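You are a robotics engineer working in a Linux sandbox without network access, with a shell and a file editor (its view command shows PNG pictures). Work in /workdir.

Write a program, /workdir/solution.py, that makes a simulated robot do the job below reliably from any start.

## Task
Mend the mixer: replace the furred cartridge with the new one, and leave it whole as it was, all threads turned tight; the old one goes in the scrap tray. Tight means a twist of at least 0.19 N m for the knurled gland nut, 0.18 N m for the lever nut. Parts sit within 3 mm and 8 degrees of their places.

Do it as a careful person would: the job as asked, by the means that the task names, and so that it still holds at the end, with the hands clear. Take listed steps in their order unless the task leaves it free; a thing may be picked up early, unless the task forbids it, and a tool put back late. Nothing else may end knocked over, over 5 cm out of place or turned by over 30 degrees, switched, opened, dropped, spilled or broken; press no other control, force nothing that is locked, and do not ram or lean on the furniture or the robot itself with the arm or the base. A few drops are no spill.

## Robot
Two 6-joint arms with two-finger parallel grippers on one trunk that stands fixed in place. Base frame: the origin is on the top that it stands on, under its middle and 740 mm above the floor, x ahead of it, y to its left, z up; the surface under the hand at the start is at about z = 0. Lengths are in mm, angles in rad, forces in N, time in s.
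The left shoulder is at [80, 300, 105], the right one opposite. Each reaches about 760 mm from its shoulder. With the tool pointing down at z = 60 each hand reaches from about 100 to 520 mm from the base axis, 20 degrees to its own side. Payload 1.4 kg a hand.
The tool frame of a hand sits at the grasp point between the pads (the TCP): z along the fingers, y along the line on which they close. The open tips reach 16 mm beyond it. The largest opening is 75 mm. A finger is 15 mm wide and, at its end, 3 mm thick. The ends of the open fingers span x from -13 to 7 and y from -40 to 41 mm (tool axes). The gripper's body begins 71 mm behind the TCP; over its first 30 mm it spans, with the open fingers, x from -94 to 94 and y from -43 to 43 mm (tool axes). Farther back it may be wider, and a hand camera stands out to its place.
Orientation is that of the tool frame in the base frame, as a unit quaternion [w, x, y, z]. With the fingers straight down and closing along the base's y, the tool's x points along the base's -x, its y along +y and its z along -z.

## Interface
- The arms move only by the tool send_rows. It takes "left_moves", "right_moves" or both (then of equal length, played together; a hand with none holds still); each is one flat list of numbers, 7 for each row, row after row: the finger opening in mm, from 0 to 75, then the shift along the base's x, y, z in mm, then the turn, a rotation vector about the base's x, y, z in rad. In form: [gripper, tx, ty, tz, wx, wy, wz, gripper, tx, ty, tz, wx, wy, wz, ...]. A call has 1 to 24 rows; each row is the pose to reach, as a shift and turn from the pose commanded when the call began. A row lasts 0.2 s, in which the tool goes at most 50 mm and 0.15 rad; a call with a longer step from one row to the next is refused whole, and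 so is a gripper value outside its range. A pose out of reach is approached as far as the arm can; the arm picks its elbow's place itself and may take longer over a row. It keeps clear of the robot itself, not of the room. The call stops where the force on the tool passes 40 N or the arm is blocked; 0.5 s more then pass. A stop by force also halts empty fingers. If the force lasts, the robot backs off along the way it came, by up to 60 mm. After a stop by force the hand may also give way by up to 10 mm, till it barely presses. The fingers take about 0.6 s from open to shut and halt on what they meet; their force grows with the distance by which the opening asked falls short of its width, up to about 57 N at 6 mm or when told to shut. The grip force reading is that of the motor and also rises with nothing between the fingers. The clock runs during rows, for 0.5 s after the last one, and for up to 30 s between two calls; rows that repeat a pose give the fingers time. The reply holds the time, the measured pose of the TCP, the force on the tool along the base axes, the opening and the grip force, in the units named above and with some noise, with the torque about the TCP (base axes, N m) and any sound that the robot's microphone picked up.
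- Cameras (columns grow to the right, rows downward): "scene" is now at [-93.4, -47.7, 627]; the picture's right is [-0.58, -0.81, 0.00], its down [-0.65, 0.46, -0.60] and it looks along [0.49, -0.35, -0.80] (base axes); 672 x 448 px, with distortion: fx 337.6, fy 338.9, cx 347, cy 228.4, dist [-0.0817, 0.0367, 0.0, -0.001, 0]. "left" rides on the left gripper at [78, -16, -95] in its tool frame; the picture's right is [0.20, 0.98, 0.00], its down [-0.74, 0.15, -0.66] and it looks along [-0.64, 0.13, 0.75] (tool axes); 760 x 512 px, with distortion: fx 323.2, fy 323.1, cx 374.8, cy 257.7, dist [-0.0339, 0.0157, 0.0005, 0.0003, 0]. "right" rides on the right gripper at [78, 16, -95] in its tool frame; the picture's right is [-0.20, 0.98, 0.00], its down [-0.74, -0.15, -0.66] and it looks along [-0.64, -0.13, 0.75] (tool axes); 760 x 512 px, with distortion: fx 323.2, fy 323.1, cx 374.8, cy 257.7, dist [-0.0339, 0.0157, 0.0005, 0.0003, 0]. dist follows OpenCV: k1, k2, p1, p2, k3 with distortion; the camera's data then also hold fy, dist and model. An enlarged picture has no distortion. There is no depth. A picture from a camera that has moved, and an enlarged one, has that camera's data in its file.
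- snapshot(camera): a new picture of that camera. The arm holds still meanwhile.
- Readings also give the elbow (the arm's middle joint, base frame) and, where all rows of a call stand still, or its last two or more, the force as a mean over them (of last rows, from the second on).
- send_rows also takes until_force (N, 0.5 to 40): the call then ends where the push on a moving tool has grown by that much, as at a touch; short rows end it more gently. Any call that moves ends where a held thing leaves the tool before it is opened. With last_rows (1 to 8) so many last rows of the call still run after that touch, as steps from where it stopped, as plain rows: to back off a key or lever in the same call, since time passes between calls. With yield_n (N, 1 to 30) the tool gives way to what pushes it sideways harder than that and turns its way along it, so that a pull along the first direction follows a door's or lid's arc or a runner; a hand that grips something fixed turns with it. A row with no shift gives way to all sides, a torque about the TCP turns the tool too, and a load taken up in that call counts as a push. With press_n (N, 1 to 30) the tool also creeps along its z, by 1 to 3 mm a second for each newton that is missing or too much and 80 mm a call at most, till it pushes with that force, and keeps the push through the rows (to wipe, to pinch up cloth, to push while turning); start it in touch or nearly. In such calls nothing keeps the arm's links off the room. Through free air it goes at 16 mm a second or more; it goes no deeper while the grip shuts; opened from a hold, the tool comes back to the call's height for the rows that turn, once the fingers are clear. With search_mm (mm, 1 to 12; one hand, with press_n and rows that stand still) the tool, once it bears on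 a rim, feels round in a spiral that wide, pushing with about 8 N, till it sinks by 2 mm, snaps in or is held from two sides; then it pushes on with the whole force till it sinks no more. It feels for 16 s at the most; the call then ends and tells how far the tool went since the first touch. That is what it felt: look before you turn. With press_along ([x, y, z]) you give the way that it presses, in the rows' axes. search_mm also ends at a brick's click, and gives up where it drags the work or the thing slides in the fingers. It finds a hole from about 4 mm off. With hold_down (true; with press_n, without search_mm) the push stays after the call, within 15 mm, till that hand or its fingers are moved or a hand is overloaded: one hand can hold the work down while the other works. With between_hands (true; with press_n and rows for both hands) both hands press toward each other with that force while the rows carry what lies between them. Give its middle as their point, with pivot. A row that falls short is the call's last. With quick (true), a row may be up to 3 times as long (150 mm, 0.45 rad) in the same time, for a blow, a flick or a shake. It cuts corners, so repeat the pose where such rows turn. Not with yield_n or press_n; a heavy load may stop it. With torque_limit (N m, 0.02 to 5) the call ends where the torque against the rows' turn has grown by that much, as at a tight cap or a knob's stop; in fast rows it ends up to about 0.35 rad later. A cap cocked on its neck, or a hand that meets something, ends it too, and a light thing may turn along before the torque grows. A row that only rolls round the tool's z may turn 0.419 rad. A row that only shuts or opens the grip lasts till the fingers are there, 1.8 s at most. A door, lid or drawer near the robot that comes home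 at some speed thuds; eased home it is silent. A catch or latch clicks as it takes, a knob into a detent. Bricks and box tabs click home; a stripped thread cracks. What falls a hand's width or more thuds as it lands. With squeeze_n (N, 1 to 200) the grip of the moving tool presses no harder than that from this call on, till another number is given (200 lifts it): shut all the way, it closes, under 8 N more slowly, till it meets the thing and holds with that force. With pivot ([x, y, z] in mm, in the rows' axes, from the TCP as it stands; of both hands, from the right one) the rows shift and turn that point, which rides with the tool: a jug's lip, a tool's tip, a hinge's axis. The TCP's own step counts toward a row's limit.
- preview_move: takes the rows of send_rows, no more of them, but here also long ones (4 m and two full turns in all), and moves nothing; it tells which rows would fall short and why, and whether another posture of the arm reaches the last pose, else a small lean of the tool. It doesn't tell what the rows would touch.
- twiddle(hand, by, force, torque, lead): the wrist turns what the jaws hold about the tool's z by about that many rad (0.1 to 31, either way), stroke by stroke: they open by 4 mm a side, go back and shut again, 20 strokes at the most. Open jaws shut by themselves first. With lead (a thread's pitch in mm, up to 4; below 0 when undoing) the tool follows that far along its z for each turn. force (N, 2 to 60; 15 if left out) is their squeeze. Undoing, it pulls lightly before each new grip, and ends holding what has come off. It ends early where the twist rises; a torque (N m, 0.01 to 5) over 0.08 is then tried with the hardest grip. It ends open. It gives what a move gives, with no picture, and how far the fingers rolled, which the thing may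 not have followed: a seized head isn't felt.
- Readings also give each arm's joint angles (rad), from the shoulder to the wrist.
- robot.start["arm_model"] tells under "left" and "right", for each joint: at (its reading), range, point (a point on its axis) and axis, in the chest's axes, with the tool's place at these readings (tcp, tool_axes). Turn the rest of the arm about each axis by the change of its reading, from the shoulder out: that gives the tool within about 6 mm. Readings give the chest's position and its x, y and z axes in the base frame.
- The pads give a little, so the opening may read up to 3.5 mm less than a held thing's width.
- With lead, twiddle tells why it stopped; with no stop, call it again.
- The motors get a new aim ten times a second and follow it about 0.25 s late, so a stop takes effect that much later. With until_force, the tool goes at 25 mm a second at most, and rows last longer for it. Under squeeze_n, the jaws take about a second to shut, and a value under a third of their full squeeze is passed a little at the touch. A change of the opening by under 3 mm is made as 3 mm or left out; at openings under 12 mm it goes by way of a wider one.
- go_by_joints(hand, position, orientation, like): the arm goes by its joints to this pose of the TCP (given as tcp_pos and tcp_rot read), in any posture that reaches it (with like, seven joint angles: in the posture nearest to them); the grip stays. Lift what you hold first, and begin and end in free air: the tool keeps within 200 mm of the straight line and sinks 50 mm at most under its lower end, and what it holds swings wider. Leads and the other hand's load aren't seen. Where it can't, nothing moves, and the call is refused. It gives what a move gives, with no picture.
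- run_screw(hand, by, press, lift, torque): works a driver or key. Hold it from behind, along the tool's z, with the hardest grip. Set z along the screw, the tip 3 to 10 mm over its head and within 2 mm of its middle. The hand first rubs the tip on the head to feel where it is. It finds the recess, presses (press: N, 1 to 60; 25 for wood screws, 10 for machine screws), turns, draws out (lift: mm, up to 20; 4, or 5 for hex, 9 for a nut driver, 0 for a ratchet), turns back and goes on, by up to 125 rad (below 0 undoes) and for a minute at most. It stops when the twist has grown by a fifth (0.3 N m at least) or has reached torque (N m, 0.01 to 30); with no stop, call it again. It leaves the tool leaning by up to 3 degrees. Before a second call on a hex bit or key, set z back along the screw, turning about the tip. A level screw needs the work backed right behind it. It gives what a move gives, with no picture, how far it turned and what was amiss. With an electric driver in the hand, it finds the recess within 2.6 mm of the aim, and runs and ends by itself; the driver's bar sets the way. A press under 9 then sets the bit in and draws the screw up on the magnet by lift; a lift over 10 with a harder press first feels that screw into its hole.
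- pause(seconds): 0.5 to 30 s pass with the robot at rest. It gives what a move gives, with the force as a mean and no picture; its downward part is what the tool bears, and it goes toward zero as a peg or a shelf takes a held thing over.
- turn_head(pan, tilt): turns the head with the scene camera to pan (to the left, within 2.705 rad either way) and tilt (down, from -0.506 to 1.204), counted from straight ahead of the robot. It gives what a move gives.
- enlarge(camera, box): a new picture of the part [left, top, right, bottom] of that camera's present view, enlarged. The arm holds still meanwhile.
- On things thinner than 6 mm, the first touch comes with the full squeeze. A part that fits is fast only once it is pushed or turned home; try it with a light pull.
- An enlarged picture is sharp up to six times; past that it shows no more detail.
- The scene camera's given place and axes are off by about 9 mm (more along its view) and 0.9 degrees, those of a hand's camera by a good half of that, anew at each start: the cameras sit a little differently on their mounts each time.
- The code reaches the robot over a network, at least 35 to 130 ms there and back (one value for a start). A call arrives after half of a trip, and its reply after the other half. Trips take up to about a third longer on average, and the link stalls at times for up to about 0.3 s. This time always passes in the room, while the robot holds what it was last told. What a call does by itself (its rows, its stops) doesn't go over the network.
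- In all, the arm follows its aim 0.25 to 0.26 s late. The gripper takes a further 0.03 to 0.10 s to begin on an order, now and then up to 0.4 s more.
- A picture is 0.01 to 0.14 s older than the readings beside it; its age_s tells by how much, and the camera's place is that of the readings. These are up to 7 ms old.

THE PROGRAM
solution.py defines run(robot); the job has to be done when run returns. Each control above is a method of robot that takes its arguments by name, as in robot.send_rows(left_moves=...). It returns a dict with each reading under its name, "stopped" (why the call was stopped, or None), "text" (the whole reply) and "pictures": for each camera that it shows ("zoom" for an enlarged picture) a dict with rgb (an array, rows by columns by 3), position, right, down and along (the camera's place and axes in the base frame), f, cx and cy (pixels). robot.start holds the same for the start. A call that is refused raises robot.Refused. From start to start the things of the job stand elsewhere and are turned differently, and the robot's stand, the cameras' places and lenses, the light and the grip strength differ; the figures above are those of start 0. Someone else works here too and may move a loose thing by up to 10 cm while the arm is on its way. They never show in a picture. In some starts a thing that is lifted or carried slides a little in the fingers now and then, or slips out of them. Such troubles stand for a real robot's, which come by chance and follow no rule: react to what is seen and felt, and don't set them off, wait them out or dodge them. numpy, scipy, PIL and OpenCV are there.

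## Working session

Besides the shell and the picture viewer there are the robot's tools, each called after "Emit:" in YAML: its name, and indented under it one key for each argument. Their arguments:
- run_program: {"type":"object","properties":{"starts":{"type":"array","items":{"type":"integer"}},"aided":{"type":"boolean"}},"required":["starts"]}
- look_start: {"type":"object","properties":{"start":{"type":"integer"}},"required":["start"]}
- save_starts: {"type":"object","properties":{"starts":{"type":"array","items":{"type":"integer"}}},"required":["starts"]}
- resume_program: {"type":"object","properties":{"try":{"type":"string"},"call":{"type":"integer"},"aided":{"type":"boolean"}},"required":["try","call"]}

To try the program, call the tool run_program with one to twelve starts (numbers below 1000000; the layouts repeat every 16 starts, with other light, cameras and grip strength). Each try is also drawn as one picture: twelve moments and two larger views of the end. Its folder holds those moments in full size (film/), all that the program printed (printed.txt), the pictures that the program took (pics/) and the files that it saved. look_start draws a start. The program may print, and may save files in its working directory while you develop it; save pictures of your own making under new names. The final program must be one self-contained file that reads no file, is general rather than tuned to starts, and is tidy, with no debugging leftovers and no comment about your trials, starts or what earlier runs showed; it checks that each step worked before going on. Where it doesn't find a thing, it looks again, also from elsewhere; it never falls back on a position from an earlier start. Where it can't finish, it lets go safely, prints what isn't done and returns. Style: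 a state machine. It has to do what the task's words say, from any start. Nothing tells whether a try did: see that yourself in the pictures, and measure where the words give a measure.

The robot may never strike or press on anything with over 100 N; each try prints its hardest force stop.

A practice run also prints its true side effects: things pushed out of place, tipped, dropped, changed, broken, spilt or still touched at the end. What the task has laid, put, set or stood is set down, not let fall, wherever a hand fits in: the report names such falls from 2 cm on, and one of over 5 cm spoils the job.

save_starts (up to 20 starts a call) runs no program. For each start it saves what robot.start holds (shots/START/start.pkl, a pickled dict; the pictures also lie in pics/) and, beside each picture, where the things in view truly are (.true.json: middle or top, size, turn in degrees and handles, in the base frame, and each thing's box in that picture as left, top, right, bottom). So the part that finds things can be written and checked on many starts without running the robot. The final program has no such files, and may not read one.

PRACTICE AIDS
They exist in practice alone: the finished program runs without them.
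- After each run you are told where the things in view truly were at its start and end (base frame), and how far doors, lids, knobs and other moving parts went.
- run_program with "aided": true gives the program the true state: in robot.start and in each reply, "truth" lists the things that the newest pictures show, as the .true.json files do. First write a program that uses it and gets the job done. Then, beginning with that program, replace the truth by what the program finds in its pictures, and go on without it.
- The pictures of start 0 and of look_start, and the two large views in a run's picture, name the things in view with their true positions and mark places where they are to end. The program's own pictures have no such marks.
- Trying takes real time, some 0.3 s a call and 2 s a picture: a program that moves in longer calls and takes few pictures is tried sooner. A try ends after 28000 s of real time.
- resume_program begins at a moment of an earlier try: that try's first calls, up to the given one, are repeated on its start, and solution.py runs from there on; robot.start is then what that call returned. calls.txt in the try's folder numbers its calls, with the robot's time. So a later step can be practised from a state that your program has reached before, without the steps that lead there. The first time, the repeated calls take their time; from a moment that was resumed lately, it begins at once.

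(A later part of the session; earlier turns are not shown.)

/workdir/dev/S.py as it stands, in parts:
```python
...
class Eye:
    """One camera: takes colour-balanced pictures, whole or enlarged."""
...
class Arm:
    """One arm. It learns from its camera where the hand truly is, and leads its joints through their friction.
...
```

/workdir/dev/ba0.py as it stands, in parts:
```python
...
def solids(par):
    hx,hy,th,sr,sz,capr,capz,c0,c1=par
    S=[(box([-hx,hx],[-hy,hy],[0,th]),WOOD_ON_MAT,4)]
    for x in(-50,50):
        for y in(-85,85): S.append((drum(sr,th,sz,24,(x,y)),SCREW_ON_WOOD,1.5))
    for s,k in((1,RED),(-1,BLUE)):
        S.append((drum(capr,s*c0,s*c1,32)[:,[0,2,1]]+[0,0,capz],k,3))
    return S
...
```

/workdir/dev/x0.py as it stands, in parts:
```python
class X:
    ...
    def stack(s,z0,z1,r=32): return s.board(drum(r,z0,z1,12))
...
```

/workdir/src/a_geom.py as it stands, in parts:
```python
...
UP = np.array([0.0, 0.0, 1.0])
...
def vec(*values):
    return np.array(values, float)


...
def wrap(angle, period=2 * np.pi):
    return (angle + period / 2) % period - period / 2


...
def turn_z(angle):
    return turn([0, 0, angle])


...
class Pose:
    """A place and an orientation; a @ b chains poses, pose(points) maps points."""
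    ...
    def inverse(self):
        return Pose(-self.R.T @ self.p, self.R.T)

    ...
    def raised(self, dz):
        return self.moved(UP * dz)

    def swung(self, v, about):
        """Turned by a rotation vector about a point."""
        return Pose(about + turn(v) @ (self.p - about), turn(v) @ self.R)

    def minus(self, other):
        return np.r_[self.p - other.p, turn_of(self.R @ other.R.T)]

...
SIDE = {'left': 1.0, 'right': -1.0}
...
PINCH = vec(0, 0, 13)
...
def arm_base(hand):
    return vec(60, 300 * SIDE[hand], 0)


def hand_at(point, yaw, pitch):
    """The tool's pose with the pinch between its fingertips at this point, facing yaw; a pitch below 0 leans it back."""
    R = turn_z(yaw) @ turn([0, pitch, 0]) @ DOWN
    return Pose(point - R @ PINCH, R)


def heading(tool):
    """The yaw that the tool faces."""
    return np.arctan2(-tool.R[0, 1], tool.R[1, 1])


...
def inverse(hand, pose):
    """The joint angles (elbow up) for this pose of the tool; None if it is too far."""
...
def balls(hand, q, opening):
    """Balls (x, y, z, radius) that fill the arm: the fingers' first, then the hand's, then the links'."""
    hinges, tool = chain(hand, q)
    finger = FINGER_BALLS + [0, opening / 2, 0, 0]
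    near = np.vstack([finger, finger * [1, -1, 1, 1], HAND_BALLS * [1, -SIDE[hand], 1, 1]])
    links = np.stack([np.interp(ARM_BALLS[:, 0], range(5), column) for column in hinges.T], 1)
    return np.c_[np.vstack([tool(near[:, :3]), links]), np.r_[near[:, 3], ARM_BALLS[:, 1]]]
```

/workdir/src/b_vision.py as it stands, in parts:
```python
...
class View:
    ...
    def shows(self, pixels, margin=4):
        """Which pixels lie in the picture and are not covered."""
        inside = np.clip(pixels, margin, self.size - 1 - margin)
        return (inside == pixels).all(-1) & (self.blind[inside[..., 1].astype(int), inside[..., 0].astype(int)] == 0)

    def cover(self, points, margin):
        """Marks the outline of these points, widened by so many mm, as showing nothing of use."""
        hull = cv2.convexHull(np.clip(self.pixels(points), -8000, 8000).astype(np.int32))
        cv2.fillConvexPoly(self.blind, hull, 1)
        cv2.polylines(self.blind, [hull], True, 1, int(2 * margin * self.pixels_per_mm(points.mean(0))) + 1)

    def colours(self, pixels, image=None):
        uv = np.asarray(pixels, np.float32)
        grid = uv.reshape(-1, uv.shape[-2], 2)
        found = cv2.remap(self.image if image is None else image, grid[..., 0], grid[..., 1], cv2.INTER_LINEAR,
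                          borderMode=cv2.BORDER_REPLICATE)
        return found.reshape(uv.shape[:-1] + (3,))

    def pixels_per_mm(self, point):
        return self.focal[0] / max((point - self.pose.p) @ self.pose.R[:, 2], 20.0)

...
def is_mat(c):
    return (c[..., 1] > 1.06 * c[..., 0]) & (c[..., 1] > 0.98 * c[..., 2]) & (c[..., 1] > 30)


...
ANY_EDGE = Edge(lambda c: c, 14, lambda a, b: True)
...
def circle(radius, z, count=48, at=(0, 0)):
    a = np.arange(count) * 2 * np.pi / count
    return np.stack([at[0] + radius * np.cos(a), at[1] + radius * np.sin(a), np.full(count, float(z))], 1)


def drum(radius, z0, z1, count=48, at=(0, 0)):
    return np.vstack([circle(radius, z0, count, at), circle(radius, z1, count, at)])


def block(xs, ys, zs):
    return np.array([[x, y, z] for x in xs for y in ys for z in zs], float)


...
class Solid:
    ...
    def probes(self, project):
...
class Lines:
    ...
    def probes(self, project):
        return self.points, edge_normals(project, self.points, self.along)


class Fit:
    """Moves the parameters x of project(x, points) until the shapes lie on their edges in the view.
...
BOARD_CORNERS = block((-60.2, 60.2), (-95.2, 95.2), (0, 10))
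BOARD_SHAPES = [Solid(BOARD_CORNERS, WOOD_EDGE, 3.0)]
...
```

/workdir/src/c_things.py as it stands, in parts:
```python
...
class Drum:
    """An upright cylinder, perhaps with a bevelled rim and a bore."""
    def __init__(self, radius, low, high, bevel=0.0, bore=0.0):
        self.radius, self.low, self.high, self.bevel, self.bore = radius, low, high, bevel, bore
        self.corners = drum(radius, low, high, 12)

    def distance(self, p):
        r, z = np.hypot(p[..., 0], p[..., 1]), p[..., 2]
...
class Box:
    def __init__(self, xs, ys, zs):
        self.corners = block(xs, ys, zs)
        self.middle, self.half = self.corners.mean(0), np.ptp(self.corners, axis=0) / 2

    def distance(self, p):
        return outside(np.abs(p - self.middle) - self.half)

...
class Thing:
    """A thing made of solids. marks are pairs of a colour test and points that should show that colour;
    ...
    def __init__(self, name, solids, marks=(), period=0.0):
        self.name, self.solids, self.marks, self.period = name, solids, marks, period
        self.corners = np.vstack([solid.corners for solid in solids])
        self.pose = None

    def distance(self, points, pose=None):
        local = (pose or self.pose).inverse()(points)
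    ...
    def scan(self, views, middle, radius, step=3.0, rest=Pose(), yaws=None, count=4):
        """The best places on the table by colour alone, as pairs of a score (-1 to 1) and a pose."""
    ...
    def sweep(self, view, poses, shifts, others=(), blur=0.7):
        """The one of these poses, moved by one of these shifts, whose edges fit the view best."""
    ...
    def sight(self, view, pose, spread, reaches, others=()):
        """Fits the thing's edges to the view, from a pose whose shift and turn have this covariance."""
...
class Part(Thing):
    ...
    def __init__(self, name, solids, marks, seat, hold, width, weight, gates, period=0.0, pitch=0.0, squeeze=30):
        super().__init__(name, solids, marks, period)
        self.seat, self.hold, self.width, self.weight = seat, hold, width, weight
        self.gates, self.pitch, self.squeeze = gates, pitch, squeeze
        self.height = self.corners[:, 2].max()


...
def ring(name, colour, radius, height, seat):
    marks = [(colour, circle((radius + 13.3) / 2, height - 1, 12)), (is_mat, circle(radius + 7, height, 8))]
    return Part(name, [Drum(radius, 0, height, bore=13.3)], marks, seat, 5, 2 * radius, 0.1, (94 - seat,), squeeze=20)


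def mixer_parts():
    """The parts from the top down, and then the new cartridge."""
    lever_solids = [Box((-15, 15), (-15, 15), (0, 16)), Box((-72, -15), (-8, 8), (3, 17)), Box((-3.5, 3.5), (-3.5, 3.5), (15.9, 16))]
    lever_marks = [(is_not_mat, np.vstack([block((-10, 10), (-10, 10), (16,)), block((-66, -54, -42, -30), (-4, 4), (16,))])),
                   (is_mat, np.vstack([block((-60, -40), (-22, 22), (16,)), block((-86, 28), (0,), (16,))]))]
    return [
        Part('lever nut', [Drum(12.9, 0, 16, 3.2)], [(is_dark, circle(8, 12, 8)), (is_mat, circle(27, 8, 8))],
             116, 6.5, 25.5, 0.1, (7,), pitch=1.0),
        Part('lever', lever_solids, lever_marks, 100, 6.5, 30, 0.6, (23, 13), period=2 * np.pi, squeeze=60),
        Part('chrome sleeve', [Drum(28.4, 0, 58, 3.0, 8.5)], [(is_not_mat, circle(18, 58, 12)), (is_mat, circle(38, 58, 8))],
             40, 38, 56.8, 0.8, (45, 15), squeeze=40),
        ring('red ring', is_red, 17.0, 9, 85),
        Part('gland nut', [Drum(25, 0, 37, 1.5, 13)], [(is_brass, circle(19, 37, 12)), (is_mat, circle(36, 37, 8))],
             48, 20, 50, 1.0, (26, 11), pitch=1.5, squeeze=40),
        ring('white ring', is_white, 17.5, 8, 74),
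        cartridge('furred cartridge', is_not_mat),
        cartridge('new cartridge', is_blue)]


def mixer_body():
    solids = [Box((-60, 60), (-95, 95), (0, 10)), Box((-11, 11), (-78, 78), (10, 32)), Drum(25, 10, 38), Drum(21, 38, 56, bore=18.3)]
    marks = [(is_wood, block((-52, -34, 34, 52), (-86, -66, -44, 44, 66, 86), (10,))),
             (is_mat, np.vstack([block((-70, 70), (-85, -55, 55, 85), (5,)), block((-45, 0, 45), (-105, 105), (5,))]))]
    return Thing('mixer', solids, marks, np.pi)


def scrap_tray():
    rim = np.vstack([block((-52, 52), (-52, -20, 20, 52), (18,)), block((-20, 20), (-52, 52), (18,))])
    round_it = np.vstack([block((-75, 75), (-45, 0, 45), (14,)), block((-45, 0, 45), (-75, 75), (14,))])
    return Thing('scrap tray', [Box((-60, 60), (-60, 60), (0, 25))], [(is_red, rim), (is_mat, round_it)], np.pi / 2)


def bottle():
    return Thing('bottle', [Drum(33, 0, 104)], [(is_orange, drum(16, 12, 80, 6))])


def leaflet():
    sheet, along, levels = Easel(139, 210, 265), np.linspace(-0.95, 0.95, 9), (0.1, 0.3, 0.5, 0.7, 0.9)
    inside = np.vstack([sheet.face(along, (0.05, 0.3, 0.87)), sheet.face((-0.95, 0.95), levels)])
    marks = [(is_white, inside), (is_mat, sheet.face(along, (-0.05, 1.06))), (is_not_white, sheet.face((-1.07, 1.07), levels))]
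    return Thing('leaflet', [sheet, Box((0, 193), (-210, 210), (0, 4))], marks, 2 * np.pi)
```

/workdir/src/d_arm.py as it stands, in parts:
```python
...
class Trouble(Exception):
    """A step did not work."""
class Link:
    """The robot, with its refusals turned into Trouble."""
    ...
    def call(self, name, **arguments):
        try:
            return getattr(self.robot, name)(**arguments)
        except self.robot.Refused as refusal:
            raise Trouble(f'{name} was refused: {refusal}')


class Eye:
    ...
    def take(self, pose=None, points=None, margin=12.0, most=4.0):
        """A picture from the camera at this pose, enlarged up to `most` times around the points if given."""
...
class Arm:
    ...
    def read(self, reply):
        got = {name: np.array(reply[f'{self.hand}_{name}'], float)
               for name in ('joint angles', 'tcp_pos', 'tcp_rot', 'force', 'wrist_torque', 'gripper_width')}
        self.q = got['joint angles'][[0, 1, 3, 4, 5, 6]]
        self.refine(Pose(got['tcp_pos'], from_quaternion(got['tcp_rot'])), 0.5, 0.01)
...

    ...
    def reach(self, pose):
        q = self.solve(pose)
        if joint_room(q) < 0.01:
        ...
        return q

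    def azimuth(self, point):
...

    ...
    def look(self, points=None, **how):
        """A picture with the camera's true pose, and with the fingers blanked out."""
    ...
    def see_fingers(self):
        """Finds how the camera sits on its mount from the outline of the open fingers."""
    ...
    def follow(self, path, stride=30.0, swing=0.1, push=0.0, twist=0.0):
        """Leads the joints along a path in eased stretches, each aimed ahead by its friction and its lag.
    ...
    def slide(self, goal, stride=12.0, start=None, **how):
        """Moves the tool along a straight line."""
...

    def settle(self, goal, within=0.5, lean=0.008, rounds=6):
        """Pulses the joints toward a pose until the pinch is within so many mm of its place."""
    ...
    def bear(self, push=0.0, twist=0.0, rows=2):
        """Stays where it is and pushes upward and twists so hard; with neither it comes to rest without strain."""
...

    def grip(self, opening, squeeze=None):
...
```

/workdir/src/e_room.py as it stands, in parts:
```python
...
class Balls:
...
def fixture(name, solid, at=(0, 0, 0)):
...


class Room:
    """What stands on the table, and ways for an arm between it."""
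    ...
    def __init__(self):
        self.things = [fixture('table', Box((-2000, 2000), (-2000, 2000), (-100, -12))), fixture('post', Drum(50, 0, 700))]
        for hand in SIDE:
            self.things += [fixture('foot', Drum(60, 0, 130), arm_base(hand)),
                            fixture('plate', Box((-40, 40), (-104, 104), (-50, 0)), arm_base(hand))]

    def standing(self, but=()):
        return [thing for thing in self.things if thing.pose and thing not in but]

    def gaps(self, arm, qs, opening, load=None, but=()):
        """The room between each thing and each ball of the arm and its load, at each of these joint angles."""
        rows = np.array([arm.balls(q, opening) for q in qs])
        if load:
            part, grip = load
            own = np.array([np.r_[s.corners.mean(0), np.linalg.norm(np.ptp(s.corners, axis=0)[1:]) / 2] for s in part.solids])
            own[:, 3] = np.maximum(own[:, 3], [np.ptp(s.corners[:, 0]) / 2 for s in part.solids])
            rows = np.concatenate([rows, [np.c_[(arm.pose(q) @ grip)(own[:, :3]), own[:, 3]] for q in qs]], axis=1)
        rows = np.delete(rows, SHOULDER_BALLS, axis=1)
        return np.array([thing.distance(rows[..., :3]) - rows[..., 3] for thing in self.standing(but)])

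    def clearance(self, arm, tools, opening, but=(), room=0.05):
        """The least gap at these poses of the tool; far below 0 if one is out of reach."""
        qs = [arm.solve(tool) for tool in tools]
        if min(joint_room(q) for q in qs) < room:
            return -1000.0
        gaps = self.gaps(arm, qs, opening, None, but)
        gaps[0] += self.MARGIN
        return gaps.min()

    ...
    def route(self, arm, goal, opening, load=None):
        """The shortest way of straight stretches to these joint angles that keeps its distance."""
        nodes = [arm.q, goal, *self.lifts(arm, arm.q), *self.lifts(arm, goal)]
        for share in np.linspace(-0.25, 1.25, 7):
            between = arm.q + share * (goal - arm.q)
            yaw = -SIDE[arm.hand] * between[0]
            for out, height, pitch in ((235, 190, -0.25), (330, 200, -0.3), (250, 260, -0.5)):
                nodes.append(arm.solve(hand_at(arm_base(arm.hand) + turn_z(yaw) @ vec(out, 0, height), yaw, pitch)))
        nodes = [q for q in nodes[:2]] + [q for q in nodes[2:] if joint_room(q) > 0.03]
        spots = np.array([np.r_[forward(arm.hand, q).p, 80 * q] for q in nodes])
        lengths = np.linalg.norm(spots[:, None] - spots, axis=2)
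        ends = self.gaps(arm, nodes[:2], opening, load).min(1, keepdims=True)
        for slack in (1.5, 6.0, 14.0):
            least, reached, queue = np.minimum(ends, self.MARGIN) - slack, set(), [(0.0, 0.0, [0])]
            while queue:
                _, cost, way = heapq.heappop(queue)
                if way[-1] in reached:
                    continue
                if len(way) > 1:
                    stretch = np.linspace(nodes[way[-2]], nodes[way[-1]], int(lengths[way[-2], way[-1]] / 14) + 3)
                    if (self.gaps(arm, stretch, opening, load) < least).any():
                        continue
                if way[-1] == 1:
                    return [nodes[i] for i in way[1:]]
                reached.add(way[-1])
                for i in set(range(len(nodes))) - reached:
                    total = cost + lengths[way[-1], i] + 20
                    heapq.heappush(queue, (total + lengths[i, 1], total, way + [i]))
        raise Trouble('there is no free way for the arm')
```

```bash
cd /workdir; python3 - <<'EOF'
s=open('src/e_room.py').read()
a=s.index("        self.things = [fixture"); b=s.index("    def standing")
s=s[:a]+"""        self.table = fixture('table', Box((-2000, 2000), (-2000, 2000), (-100, -8)))
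        self.things = [self.table, fixture('post', Drum(50, 0, 700))]
        self.things += [fixture('foot', Drum(60, 0, 130), arm_base(hand)) for hand in SIDE]

"""+s[b:]
s=s.replace("""        gaps = self.gaps(arm, qs, opening, None, but)
        gaps[0] += self.MARGIN
        return gaps.min()""","""        return self.gaps(arm, qs, opening, None, [self.table, *but]).min()""")
a=s.index("            own = np.array("); b=s.index("            rows = np.concatenate([rows")
s=s[:a]+"            own = np.array([solid.ball for solid in part.solids])\n"+s[b:]
s=s.replace("nodes = [q for q in nodes[:2]] + [q","nodes[2:] = [q")
open('src/e_room.py','w').write(s)
s=open('src/c_things.py').read()
s=s.replace("""        self.corners = drum(radius, low, high, 12)
""","""        self.corners = drum(radius, low, high, 12)
        self.ball = vec(0, 0, (low + high) / 2, np.hypot(radius, (high - low) / 2))
""")
s=s.replace("""np.ptp(self.corners, axis=0) / 2

""","""np.ptp(self.corners, axis=0) / 2
        self.ball = np.r_[self.middle, np.linalg.norm(self.half)]

""")
s=s.replace("116, 6.5, 25.5, 0.1, (7,), pitch=1.0)","116, 7.5, 25.5, 0.1, (7,), pitch=1.0, squeeze=45)")
s=s.replace("0.6, (23, 13), period","0.6, (23, 14), period").replace("0.8, (45, 15)","0.8, (45, 18)").replace("(26, 11), pitch=1.5, squeeze=40","(12,), pitch=1.5, squeeze=45")
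s=s.replace("marks, seat, 5, 2 * radius","marks, seat, 6, 2 * radius")
s=s.replace("""        self.height = self.corners[:, 2].max()
""","""        self.height, self.opening = self.corners[:, 2].max(), min(width + 20, 75)
""")
s=s.replace("""        self.pose = None

    def distance(self, points, pose=None):""","""        self.pose = None

    def distance(self, points, pose=None):""")
open('src/c_things.py','w').write(s)
EOF
cat > src/f_sight.py <<'EOF'


# ---------------------------------------------------------------- looking about

def doubt(shift, lean, yaw, axes=np.eye(3)):
    """The covariance of a pose, from the doubt of its shifts along these axes, its lean and its yaw."""
    turned = np.kron(np.eye(2), axes)
    return turned @ np.diag(np.r_[shift, np.broadcast_to(lean, 2), yaw] ** 2) @ turned.T


def square_of_shifts(reach, step, axes=np.eye(3)[:2]):
    ticks = np.arange(-reach, reach + step / 2, step)
    return block(ticks, ticks, (0,))[:, :2] @ axes


def cover_balls(view, rows, margin):
    for row in rows:
        if (row[:3] - view.pose.p) @ view.pose.R[:, 2] > row[3]:
            view.cover(row[None, :3], row[3] + margin)


def board_in_scene(view, mixer):
    """The pose of the mixer's board, with its hot end on the left; None if the view doesn't show it."""
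    score, pose = mixer.scan([view], vec(300, 0), 520, 5.0, count=1)[0]
    if score < 0.55:
        return None
    ends = view.colours(view.pixels(pose(block((-3, 3), (-74, -70, -66, 66, 70, 74), (24,))))).reshape(2, 2, 3, 3).mean((0, 2))
    warmth = ends[:, 0] - ends[:, 2]
    return pose if warmth[1] > warmth[0] else pose @ Pose(R=turn_z(np.pi))


def sharpen_board(view, pose):
    def project(x, points):
        return view.pixels(pose.moved(vec(x[0], x[1], 0, 0, 0, x[2]))(points))

    x = Fit(view, project, BOARD_SHAPES[:1], np.diag([10, 10, 0.1]) ** 2, (12, 8, 5, 3), view.pixels_per_mm(pose.p)).x
    return pose.moved(vec(x[0], x[1], 0, 0, 0, x[2]))


def rib_evidence(view, part, pose):
    """How well the view bears out a cartridge's ribs at this pose, against the pose a quarter turn on."""
    ribs, shares = Thing('ribs', part.solids[1:2]), []
    rest = Thing('rest', part.solids[:1] + part.solids[2:])
    for tried in (pose, pose @ Pose(R=turn_z(np.pi / 2))):
        rest.pose = tried
        outline = ribs.outline(view, tried, [rest], 0.5)
        if len(outline.points) < 4:
            shares.append(0.0)
            continue
        points, normals = outline.probes(lambda p: view.pixels(tried(p)))
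        pixels = view.pixels(tried(points))
        found = ANY_EDGE.find(view, pixels, normals, max(0.6 * view.pixels_per_mm(pose.p), 1.5))[1]
        shares.append((found - 0.4)[view.shows(pixels)].sum())
    return shares[0] - shares[1]


def standing(view, thing, pose, others, reach=8.0, swing=0.25):
    """Fits a thing that stands about at this pose; swing is the doubt of its yaw."""
    keyed = thing.period > 0
    yaws = np.arange(-swing, swing + 0.01, 0.06) if thing.period > np.pi or thing.period == np.pi / 2 else [0]
    pose = thing.sweep(view, [pose @ Pose(R=turn_z(yaw)) for yaw in yaws], square_of_shifts(reach, 1.2), others)
    if thing.period == np.pi:
        pose = thing.sight(view, pose, doubt((2, 2, 1), 0.01, 0.001), (2, 1, 0.6), others).pose
        yaws = np.arange(-min(swing, 0.8), min(swing, 0.8), 0.05)
        pose = thing.sweep(view, [pose @ Pose(R=turn_z(yaw)) for yaw in yaws], np.zeros((1, 3)), others, 0.35)
    return thing.sight(view, pose, doubt((2, 2, 1), 0.01, 0.05 if keyed else 0.001), (2, 1.2, 0.7, 0.5), others)


def upright(pose):
    return Pose(pose.p, turn_z(pose.yaw))
EOF
cat > src/g_job.py <<'EOF'


# ---------------------------------------------------------------- the job

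TOP = 123.0          # height of the cartridge's stud when it is seated
PITCHES = (-0.2, -0.3, -0.1, -0.4, -0.5, -0.6, -0.75, -0.9)
ROLLS = np.arange(-1.8, 1.81, 0.2)
THREAD_TURNS = 3.3
TIGHT = 0.28         # N m, beyond the wrist's own friction


class Job:
    """The state machine. Each state is a method that returns the next one."""

    def __init__(self, robot):
        self.link = Link(robot)
        self.arms = [Arm(self.link, hand) for hand in SIDE]
        self.scene = Eye(self.link, 'scene')
        self.mixer, self.tray, self.leaflet, self.bottle = mixer_body(), scrap_tray(), leaflet(), bottle()
        *parts, self.new = mixer_parts()
        self.old = parts[-1]
        self.stack = parts[::-1]
        self.wanted = [self.new] + self.stack[1:]
        self.room = Room()
        self.room.things += [self.mixer, self.tray, self.leaflet, self.bottle, self.new, *parts]
        self.arm = self.free_mat = self.held = self.grip = None
        self.scrapped, self.tight = False, set()

    def run(self):
        state = self.find_mixer
        while state:
            state = state()

    # States that prepare.

    def find_mixer(self):
        for pan, tilt in (None, None), (0, 0.95), (-0.6, 0.95), (0.6, 0.95):
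            if tilt:
                self.link.call('turn_head', pan=pan, tilt=tilt)
            view = self.look_at_scene()
            board = board_in_scene(view, self.mixer)
            if board:
                break
        else:
            raise Trouble('the mixer was not found')
        self.mixer.pose = board = sharpen_board(self.look_at_scene(board(BOARD_CORNERS)), board)
        for part in self.stack:
            part.pose = board.raised(part.seat)
        self.spot([view], self.leaflet, 0.3, 7.0, board.yaw + np.arange(-0.7, 0.7, 0.03))
        self.spot([view], self.tray, 0.4, 5.0)
        self.spot([view], self.new, 0.2, 4.0, [0])
        self.spot([view], self.bottle, 0.2, 6.0)
        self.arm = min(self.arms, key=self.awkwardness)
        return self.make_way

    def make_way(self):
        """Folds the idle arm away."""
        idle = next(arm for arm in self.arms if arm is not self.arm)

        def merit(tool):
            return min(self.room.clearance(idle, [tool], 75), 60) + 0.3 * min(np.linalg.norm(tool.p - self.mixer.pose.p), 420)

        yaws = SIDE[idle.hand] * np.arange(0, 1.7, 0.2)
        tool = max((hand_at(arm_base(idle.hand) + turn_z(yaw) @ vec(215, 0, 200), yaw, -0.25) for yaw in yaws), key=merit)
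        idle.follow(self.room.route(idle, idle.reach(tool), 75))
        self.room.things.append(fixture('idle arm', Balls(idle.balls() + [0, 0, 0, 15])))
        return self.calibrate

    def calibrate(self):
        arm, board, fingers, views = self.arm, self.mixer.pose, False, 0
        for roll, height in (0, 185), (-0.9, 172), (-1.6, 165), (0, 160), (0.9, 172), (1.6, 165):
            tool = self.vantage(board.p, height, roll)
            if not tool:
                continue
            self.travel(tool, 75)
            fingers = fingers or arm.see_fingers()
            view, seems = arm.look(), None
            if not views:
                yaws = board.yaw + np.arange(-0.2, 0.2, 0.03)
                seems = self.mixer.scan([view], board.p, 90, yaws=yaws, count=1)[0][1]
            views += arm.see_board(view, board, seems)
        if not fingers or views < 3:
            raise Trouble('the hand camera could not be calibrated')
        return self.survey

    def survey(self):
        """Looks over the table for the tray, the new cartridge and free places."""
        arm, views = self.arm, []
        base, ahead = arm_base(arm.hand), arm.azimuth(self.mixer.pose.p)
        for aside in (-0.3, 0.6, 1.5):
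            yaw = ahead + SIDE[arm.hand] * aside
            tool = hand_at(base + turn_z(yaw) @ vec(215, 0, 190), yaw, -0.22)
            if self.room.clearance(arm, [tool], 75) > 15:
                self.travel(tool, 75)
                views.append(arm.look())
        views.append(self.look_at_scene())
        for thing, least, step, yaws in (self.tray, 0.4, 4.0, None), (self.new, 0.2, 3.0, [0]), (self.bottle, 0.3, 5.0, None):
            self.spot(views[:-1], thing, least, step, yaws) or self.spot(views[-1:], thing, least, step, yaws)
        if not (self.tray.pose and self.new.pose):
            raise Trouble('the scrap tray or the new cartridge was not found')
        ticks = np.arange(-480, 481, 6.0)
        cells = (base + block(ticks, ticks, (0,))).reshape(len(ticks), -1, 3)
        mat = np.any([view.shows(view.pixels(cells)) & is_mat(view.colours(view.pixels(cells))) for view in views], axis=0)
        if self.leaflet.pose:
            mat &= self.leaflet.pose.inverse()(cells)[..., 0] < 60
        mat = cv2.medianBlur(mat.astype(np.uint8), 3)
        self.free_mat = cells[::2, ::2].reshape(-1, 3), 6 * cv2.distanceTransform(mat, cv2.DIST_L2, 5)[::2, ::2].ravel()
        return self.decide

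    def decide(self):
        """Chooses the next state from where the parts are."""
        if self.held:
            return self.scrap if self.held is self.old else self.fit if self.scrapped else self.park
        if self.old in self.stack:
            return self.undo if self.stack[-1].pitch else self.take_off
        if self.stack and self.stack[-1].pitch and self.stack[-1] not in self.tight:
            return self.tighten
        return self.fetch if self.stack != self.wanted or not self.scrapped else self.finish

    # States that take the mixer apart.

    def undo(self):
        arm, nut = self.arm, self.stack[-1]
        last, pitch = self.choose_grasp(nut)
        low, high = self.arc(nut, pitch, last)
        strokes = int(np.ceil((2 * np.pi * THREAD_TURNS - (last - low)) / (high - low)))
        self.approach(nut, low, pitch)
        for stroke in range(strokes + 5):
            self.close_on(nut)
            trying = stroke >= strokes and (stroke - strokes) % 2 == 0
            self.roll(nut, last if trying else high, pitch, nut.pitch)
            if trying and self.draw(nut, 7):
                return self.lift_clear(nut)
            self.let_go(nut)
            self.roll(nut, low, pitch)
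        raise Trouble(f'the {nut.name} does not come off')

    def take_off(self):
        part = self.stack[-1]
        self.approach(part, *self.choose_grasp(part, self.tray_places() if part is self.old else ()))
        self.close_on(part)
        if not self.draw(part, 36):
            raise Trouble(f'the {part.name} is stuck')
        return self.lift_clear(part)

    def lift_clear(self, part):
        self.take_up(part)
        self.check_hold()
        return self.decide

    def park(self):
        part = self.held
        self.set_down(self.parking_place(part))
        return self.decide

    def scrap(self):
        self.set_down(self.choose_hand(self.old, self.tray_places(), self.grip, [self.tray])[1])
        self.scrapped = True
        return self.decide

    # States that put it together.

    def fetch(self):
        part = self.wanted[len(self.stack)] if self.scrapped else self.old
        self.locate(part)
        self.approach(part, *self.choose_grasp(part, [self.seat(part)] if self.scrapped else self.tray_places()))
        self.close_on(part)
        self.arm.slide(self.arm.pose().raised(25))
        return self.lift_clear(part)

    def fit(self):
        arm, part = self.arm, self.held
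        seat = self.choose_hand(part, [self.seat(part)], self.grip, [self.mixer, *self.stack])[1]
        self.travel((seat @ self.grip.inverse()).raised(self.clear_height(part)))
        for gate in part.gates:
            self.pass_gate(seat, gate)
        if part.pitch:
            arm.slide((seat @ self.grip.inverse()).raised(3 * part.pitch - 4), 4)
        else:
            self.press_home(seat)
        part.pose, self.held = upright(arm.pose() @ self.grip), None
        part.pose.p[:2] = seat.p[:2]
        self.stack.append(part)
        if part.pitch:
            return self.tighten
        self.let_go(part)
        self.back_off(part)
        self.check_seat(part)
        return self.decide

    def tighten(self):
        arm, nut = self.arm, self.stack[-1]
        yaw = heading(arm.pose())
        pitch = -np.arcsin(arm.pose().R[:2, 2] @ turn_z(yaw)[:2, 0])
        low, high = self.arc(nut, pitch, yaw)
        turned, drag = 0.0, []
        while turned < 2 * np.pi * (THREAD_TURNS + 2.5):
            yaw = low + wrap(heading(arm.pose()) - low - 2) + 2
            if yaw < low + 0.25:
                self.let_go(nut)
                self.roll(nut, high, pitch)
                self.close_on(nut)
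                continue
            step = 0.25 if turned < 14 else 0.1
            self.roll(nut, yaw - step, pitch, nut.pitch, push=-2.0)
            turned += step
            drag.append(arm.torque[2])
            print('%.2f:%.2f:%.1f' % (turned, arm.torque[2], arm.pinch()[2] - nut.hold - nut.seat), end=' ')
            if arm.torque[2] > np.median(drag) + TIGHT:
                break
        else:
            raise Trouble(f'the {nut.name} does not get tight')
        self.tight.add(nut)
        self.let_go(nut)
        self.back_off(nut)
        self.check_seat(nut)
        return self.decide

    def finish(self):
        arm = self.arm
        yaw = arm.azimuth(self.mixer.pose.p) + 0.5 * SIDE[arm.hand]
        self.travel(hand_at(arm_base(arm.hand) + turn_z(yaw) @ vec(235, 0, 200), yaw, -0.28), 75)
        print('The mixer is mended.')

    # Looking.

    def look_at_scene(self, points=None):
        view = self.scene.take(None, points, margin=20)
        for arm in self.arms:
            cover_balls(view, arm.balls(), 8)
        return view

    def spot(self, views, thing, least, step, yaws=None):
        """Notes where a thing is, by its colours, if the views show it."""
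        score, pose = thing.scan(views, vec(300, -50), 680, step, yaws=yaws, count=1)[0]
        if score > least:
            thing.pose = pose
        return score > least

    def vantage(self, point, height, roll=0.0):
        """A free pose from which the hand's camera sees this point."""
        yaw = self.arm.azimuth(point) + roll
        for back in (15, 50, 90, 140, 200, 270):
            for pitch in (-0.2, -0.3, -0.45):
                tool = hand_at(point + turn_z(yaw) @ vec(-back, 0, height), yaw, pitch)
                if self.room.clearance(self.arm, [tool], 75) > 15:
                    return tool
        return None

    def near(self, part):
        """The things that may hide some of a part."""
        return [thing for thing in [self.mixer, *self.wanted, self.old]
                if thing is not part and thing.pose and np.linalg.norm((thing.pose.p - part.pose.p)[:2]) < 130]

    def locate(self, part):
        """Finds a part on the table, where it was last seen or else round about."""
        for roll, height in (0, part.height + 45), (0, 170), (-0.8, 150), (0.8, 150):
            tool = self.vantage(part.pose.p, height, roll)
            if tool:
                self.travel(tool, 75)
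                if self.find(part, 0.8 if part is self.new else 0.2) or self.search(part):
                    return
        raise Trouble(f'the {part.name} was not found')

    def find(self, part, swing=0.1, reach=9.0):
        view = self.arm.look(part.pose(part.corners), margin=40)
        seen = standing(view, part, part.pose, self.near(part), reach, swing)
        if seen.sure:
            part.pose = seen.pose
            if part.period == np.pi and swing > 0.5 and rib_evidence(view, part, part.pose) < 0:
                part.pose = part.pose @ Pose(R=turn_z(np.pi / 2))
        return seen.sure

    def search(self, part):
        view, last = self.arm.look(), part.pose
        for score, pose in part.scan([view], last.p, 150, 2.5):
            part.pose = pose
            if score > 0.1 and self.find(part, 0.8 if part.period == np.pi else 0.25):
                return True
        part.pose = last
        return False

    def see_board(self):
        view = self.arm.look()
        if self.held:
            view.cover((self.arm.pose() @ self.grip)(self.held.corners), 3)
        return self.arm.see_board(view, self.mixer.pose)

    def check_hold(self):
        """Sees how the held part lies in the fingers."""
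        arm, part = self.arm, self.held
        if arm.width < part.width - 6:
            raise Trouble(f'the {part.name} slipped out')
        view = arm.look((arm.pose() @ self.grip)(part.corners), margin=20)
        tool = arm.pose()
        pose, middle = tool @ self.grip, tool(PINCH)
        axes = turn_z(heading(tool))
        shifts = square_of_shifts(5, 1, axes.T[[0, 2]])
        swept = part.sweep(view, [pose.swung(axes[:, 1] * lean, middle) for lean in np.arange(-0.2, 0.21, 0.05)], shifts)
        spread = doubt((1.5, 0.5, 1.5), (0.01, 0.03), 0.04 if part.period else 0.001, axes)
        kept, moved = (part.sight(view, start, spread, (1.5, 1, 0.6, 0.4), self.stack) for start in (pose, swept))
        seen = moved if moved.edges > kept.edges + 0.08 else kept
        if seen.edges > 0.35:
            self.grip = tool.inverse() @ seen.pose
        return seen

    def check_seat(self, part):
        """Sees from above that a part sits at its height, and where the spindle stands."""
        self.see_board()
        view = self.arm.look(self.mixer.pose(drum(30, part.seat, max(TOP, part.seat + part.height), 8)))
        seen = part.sight(view, part.pose, doubt((1, 1, 2), 0.01, 0.04 if part.period else 0.001), (3, 2, 1, 0.6), self.near(part))
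        spindle = self.new.sight(view, self.new.pose, doubt((0.7, 0.7, 0.2), 0.003, 0.02), (1.5, 1, 0.6), self.near(self.new))
        if spindle.edges > 0.45:
            self.new.pose = spindle.pose
        print('seat', part.name, seen.pose.minus(self.mixer.pose.raised(part.seat)) * [1, 1, 1, 57, 57, 57], '%.2f' % seen.edges,
              'spindle', spindle.pose.minus(self.mixer.pose.raised(34)) * [1, 1, 1, 57, 57, 57], '%.2f' % spindle.edges)

    # Choosing.

    def awkwardness(self, arm):
        base = arm_base(arm.hand)
        cost = abs(np.linalg.norm(self.mixer.pose.p - base) - 330)
        cost += sum(0.5 * max(np.linalg.norm(thing.pose.p - base) - 480, 0) for thing in (self.tray, self.new) if thing.pose)
        return cost + (100 if self.leaflet.pose and self.leaflet.distance(base) < 200 else 0)

    def seat(self, part):
        """Where a part belongs; what goes on the spindle goes where the spindle is."""
        board = self.mixer.pose
        if part is self.new or part.pitch > 1:
            return board.raised(part.seat)
        axis = self.new.pose([0, 0, part.seat - self.new.seat])
        return Pose([*axis[:2], part.seat], turn_z(board.yaw + part.period / (2 * np.pi) * wrap(self.new.pose.yaw - board.yaw, np.pi)))

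    def tray_places(self):
        middle = self.tray.pose.p * [1, 1, 0] + 4 * UP
        return [Pose(middle + self.tray.pose.R @ shift) for shift in [np.zeros(3), *block((-22, 22), (-22, 22), (0,))]]

    def clear_height(self, part):
        """How far a part rises from its seat to be clear of what is left of the mixer."""
        return 10 + (56 if part.period == np.pi else TOP) - part.seat

    def choose_hand(self, part, places, grip, but):
        """The merit of the best way to set a part, held so, at one of these places, and the part's pose then."""
        on_mixer = self.mixer in but
        rise = self.clear_height(part) if on_mixer else 40
        facing, options = heading(grip.inverse()), []
        for index, place in enumerate(places):
            ahead = self.arm.azimuth(place.p)
            yaws = place.yaw + part.yaws(part.period) if False else None
            if on_mixer and part.period:
                yaws = place.yaw + np.arange(0, 2 * np.pi - 0.1, part.period)
            else:
                yaws = ahead + ROLLS - facing
            options += [(4 * abs(wrap(yaw + facing - ahead)) + 3 * (index > 0), Pose(place.p, turn_z(yaw))) for yaw in yaws]

        def clearance(pose):
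            tool = pose @ grip.inverse()
            return self.room.clearance(self.arm, [tool, tool.raised(rise)], part.opening, [part, *but], 0.03)

        return best_option(options, clearance)

    def choose_grasp(self, part, places=()):
        """The yaw and pitch for taking a part so that it can be lifted clear and set at one of these places."""
        on_mixer = part in self.stack
        but = [self.mixer, *self.stack] if on_mixer else [part]
        rise = self.clear_height(part) if on_mixer else 30
        pinch = part.pose(UP * part.hold)
        ahead = self.arm.azimuth(pinch)
        rolls = wrap(part.pose.yaw - ahead + vec(0, np.pi)) if part.period > np.pi else ROLLS
        options = [(4 * abs(roll) + 25 * abs(pitch - PITCHES[0]), (ahead + roll, pitch)) for roll in rolls for pitch in PITCHES]

        def clearance(grasp):
            tool = hand_at(pinch, *grasp)
            here = self.room.clearance(self.arm, [tool, tool.raised(rise)], part.opening, but)
            if here < 0 or not places:
                return here
            there = [self.tray] if part is self.old else [self.mixer, *self.stack]
            return min(here, self.choose_hand(part, places, tool.inverse() @ upright(part.pose), there)[0] + 3)

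        grasp = best_option(options, clearance)[1]
        if not grasp:
            raise Trouble(f'the hand cannot get at the {part.name}')
        return grasp

    def arc(self, nut, pitch, yaw):
        """The range of yaws round this one in which the hand can turn a nut."""
        pinch, ends = nut.pose(UP * nut.hold), []
        for step in (-0.1, 0.1):
            end = yaw
            while abs(end - self.arm.azimuth(pinch)) < 3 and self.room.clearance(
                    self.arm, [hand_at(pinch + UP * dz, end + step, pitch) for dz in (-3, 5)], nut.opening, [self.mixer, *self.stack], 0.12) > 15:
                end += step
            ends.append(end)
        if ends[1] - ends[0] < 0.8:
            raise Trouble(f'there is no room to turn the {nut.name}')
        return ends

    def parking_place(self, part):
        """A free place on the mat, near the mixer and well apart from everything else."""
        cells, free = self.free_mat
        middle = part.corners.mean(0) * [1, 1, 0] * (part.period > np.pi)
        radius = np.linalg.norm((part.corners - middle)[:, :2], axis=1).max()
        out = np.linalg.norm(cells - arm_base(self.arm.hand), axis=1)
        gap = np.min([thing.distance(cells + 8 * UP) - 25 * (thing in (self.new, self.bottle))
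                      for thing in self.room.standing([self.room.table])], axis=0) - radius
        cost = np.linalg.norm(cells - self.mixer.pose.p, axis=1) + 4 * np.maximum(55 - gap, 0)
        cost += 2 * np.maximum(np.abs(out - 300) - 60, 0)
        usable = np.flatnonzero((free > radius + 14) & (gap > 22) & (out > 190) & (out < 460))
        for index in usable[np.argsort(cost[usable])][:400:2]:
            yaw = self.arm.azimuth(cells[index]) - heading(self.grip.inverse())
            merit, pose = self.choose_hand(part, [Pose(cells[index] - turn_z(yaw) @ middle)], self.grip, [])
            if merit > 12:
                return pose
        raise Trouble(f'there is no place for the {part.name}')

    # Moving.

    def travel(self, tool, opening=None):
        arm = self.arm
        arm.opening = arm.opening if opening is None else opening
        load = self.held and (self.held, self.grip)
        arm.follow(self.room.route(arm, arm.reach(tool), max(arm.opening, arm.width), load))

    def approach(self, part, yaw, pitch):
        """Brings the open fingers round a part, looking at it from above and from close by."""
        arm, on_mixer = self.arm, part in self.stack
        top = max(part.pose.p[2] + part.height, TOP * on_mixer)
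        self.travel(hand_at(np.r_[part.pose.p[:2], top + 18], yaw, pitch), part.opening)
        for close in (False, True):
            if on_mixer:
                self.see_board()
            elif not self.find(part, reach=6.0):
                raise Trouble(f'the {part.name} is not where it was')
            if part.period > np.pi:
                yaw += wrap(part.pose.yaw - yaw, np.pi)
            tool = hand_at(part.pose(UP * part.hold), yaw, pitch)
            if not close:
                arm.settle(tool.raised(arm.pose().p[2] - tool.p[2]), 2.0, 0.03)
                arm.slide(tool)
        arm.settle(tool, 0.6)

    def close_on(self, part):
        arm = self.arm
        if abs(arm.grip(0, part.squeeze) - part.width + 1) > 3.5:
            raise Trouble(f'the fingers missed the {part.name}')
        pose = upright(part.pose)
        across = arm.pose().R[:, 1]
        self.grip = arm.pose().inverse() @ pose.moved(across * (across @ (arm.pinch() - pose(UP * part.hold))))

    def draw(self, part, most):
        """Draws a part straight off the mixer, pulling harder, up to so many N, while it sticks."""
        arm, rise = self.arm, self.clear_height(part) + part.seat - part.pose.p[2]
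        start, arm.burden, push, done = arm.pose(), part.weight, 0.0, 0.0
        while done < rise - 4:
            arm.slide(start.raised(done + 6 if done < 5 or push else rise), 8, push=push)
            gained, done = arm.pose().p[2] - start.p[2] - done, arm.pose().p[2] - start.p[2]
            push = push + 3.5 if gained < 2 else push * (gained < 5)
            if push > most:
                arm.burden = 0.0
                arm.bear()
                return False
        return True

    def take_up(self, part):
        self.held, self.arm.burden, part.pose = part, part.weight, None
        self.stack = [other for other in self.stack if other is not part]

    def roll(self, nut, yaw, pitch, lead=0.0, push=0.0):
        """Swings the hand round a nut to this yaw. With a lead the nut is held and the hand follows its thread."""
        arm = self.arm
        ahead = arm.azimuth(nut.pose.p)
        first = ahead + wrap(heading(arm.pose()) - ahead)
        yaws = np.linspace(first, yaw, int(abs(yaw - first) / 0.1) + 2)[1:]
        tools = [hand_at(nut.pose(UP * nut.hold) + UP * lead * (y - first) / (2 * np.pi), y, pitch) for y in yaws]
        arm.follow([arm.reach(tool) for tool in tools], swing=0.12 if lead else 0.24, push=push)
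        nut.pose = nut.pose.raised(lead * (yaw - first) / (2 * np.pi))
        if not lead:
            arm.settle(tools[-1], 1.2, 0.03)

    def pass_gate(self, seat, gate):
        """Lowers the held part through a narrow place, trying round about if it lands on the rim."""
        arm, part = self.arm, self.held
        tries = [np.zeros(3)] * 2 + list(circle(1.0, 0, 4)) + list(circle(2.0, 0, 6))
        for attempt, shift in enumerate(tries):
            arm.slide((seat @ self.grip.inverse()).raised(gate + 4), 8)
            if attempt or gate == part.gates[0]:
                self.see_board()
                self.check_hold()
            tool = (seat @ self.grip.inverse()).moved(shift)
            arm.settle(tool.raised(gate + 3), 0.4)
            arm.slide(tool.raised(gate - 5), 3)
            print('gate', gate, attempt, '%.1f' % (arm.pose().p[2] - tool.p[2]), arm.pose().minus(tool) * [1, 1, 0, 57, 57, 57], arm.force)
            if arm.pose().p[2] < tool.p[2] + gate - 2:
                return
        raise Trouble(f'the {part.name} does not go on')

    def press_home(self, seat):
        arm, part = self.arm, self.held
        tool = seat @ self.grip.inverse()
        arm.slide(tool.raised(-2), 5)
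        for push in np.arange(4, 36, 4):
            print('press', push, '%.1f' % (arm.pose().p[2] - tool.p[2]), arm.pose().minus(tool) * [1, 1, 0, 57, 57, 57], arm.force)
            if arm.pose().p[2] < tool.p[2] + 0.7 and (push > 20 or part.period < 4):
                break
            arm.slide(tool.raised(-2), 5, push=-push)

    def set_down(self, place):
        """Lowers the held part till it stands, and lets go."""
        arm, part = self.arm, self.held
        self.travel((place @ self.grip.inverse()).raised(32 if part is self.old else 20))
        self.check_hold()
        tool = place @ self.grip.inverse()
        arm.slide(tool.raised(5), 8)
        for depth in (4, 8, 12):
            arm.slide(tool.raised(-depth), 4)
            if arm.pose().p[2] > tool.p[2] - depth + 2.5:
                break
        part.pose, self.held = upright(arm.pose() @ self.grip), None
        self.let_go(part)
        self.back_off(part)

    def let_go(self, part):
        self.arm.burden = 0.0
        self.arm.bear(rows=1)
        self.arm.grip(part.opening)

    def back_off(self, part):
        top = max(part.pose.p[2] + part.height, TOP * (part in self.stack))
        self.arm.slide(self.arm.pose().raised(top + 14 - self.arm.pinch()[2]))


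def best_option(options, clearance, enough=22.0):
    """The merit and the choice of the best pair of a cost and a choice; merit is clearance less cost."""
    best = (-1000.0, None)
    for cost, choice in sorted(options, key=lambda option: option[0]):
        if enough - cost <= best[0]:
            break
        gap = clearance(choice)
        if gap > 2 and min(gap, enough) - cost > best[0]:
            best = (min(gap, enough) - cost, choice)
    return best
EOF
sed -i '/yaws = place.yaw + part.yaws(part.period) if False else None/d' src/g_job.py
cat > src/z_main.py <<'EOF'


def run(robot):
    Job(robot).run()
EOF
```

```text
(no output)
```

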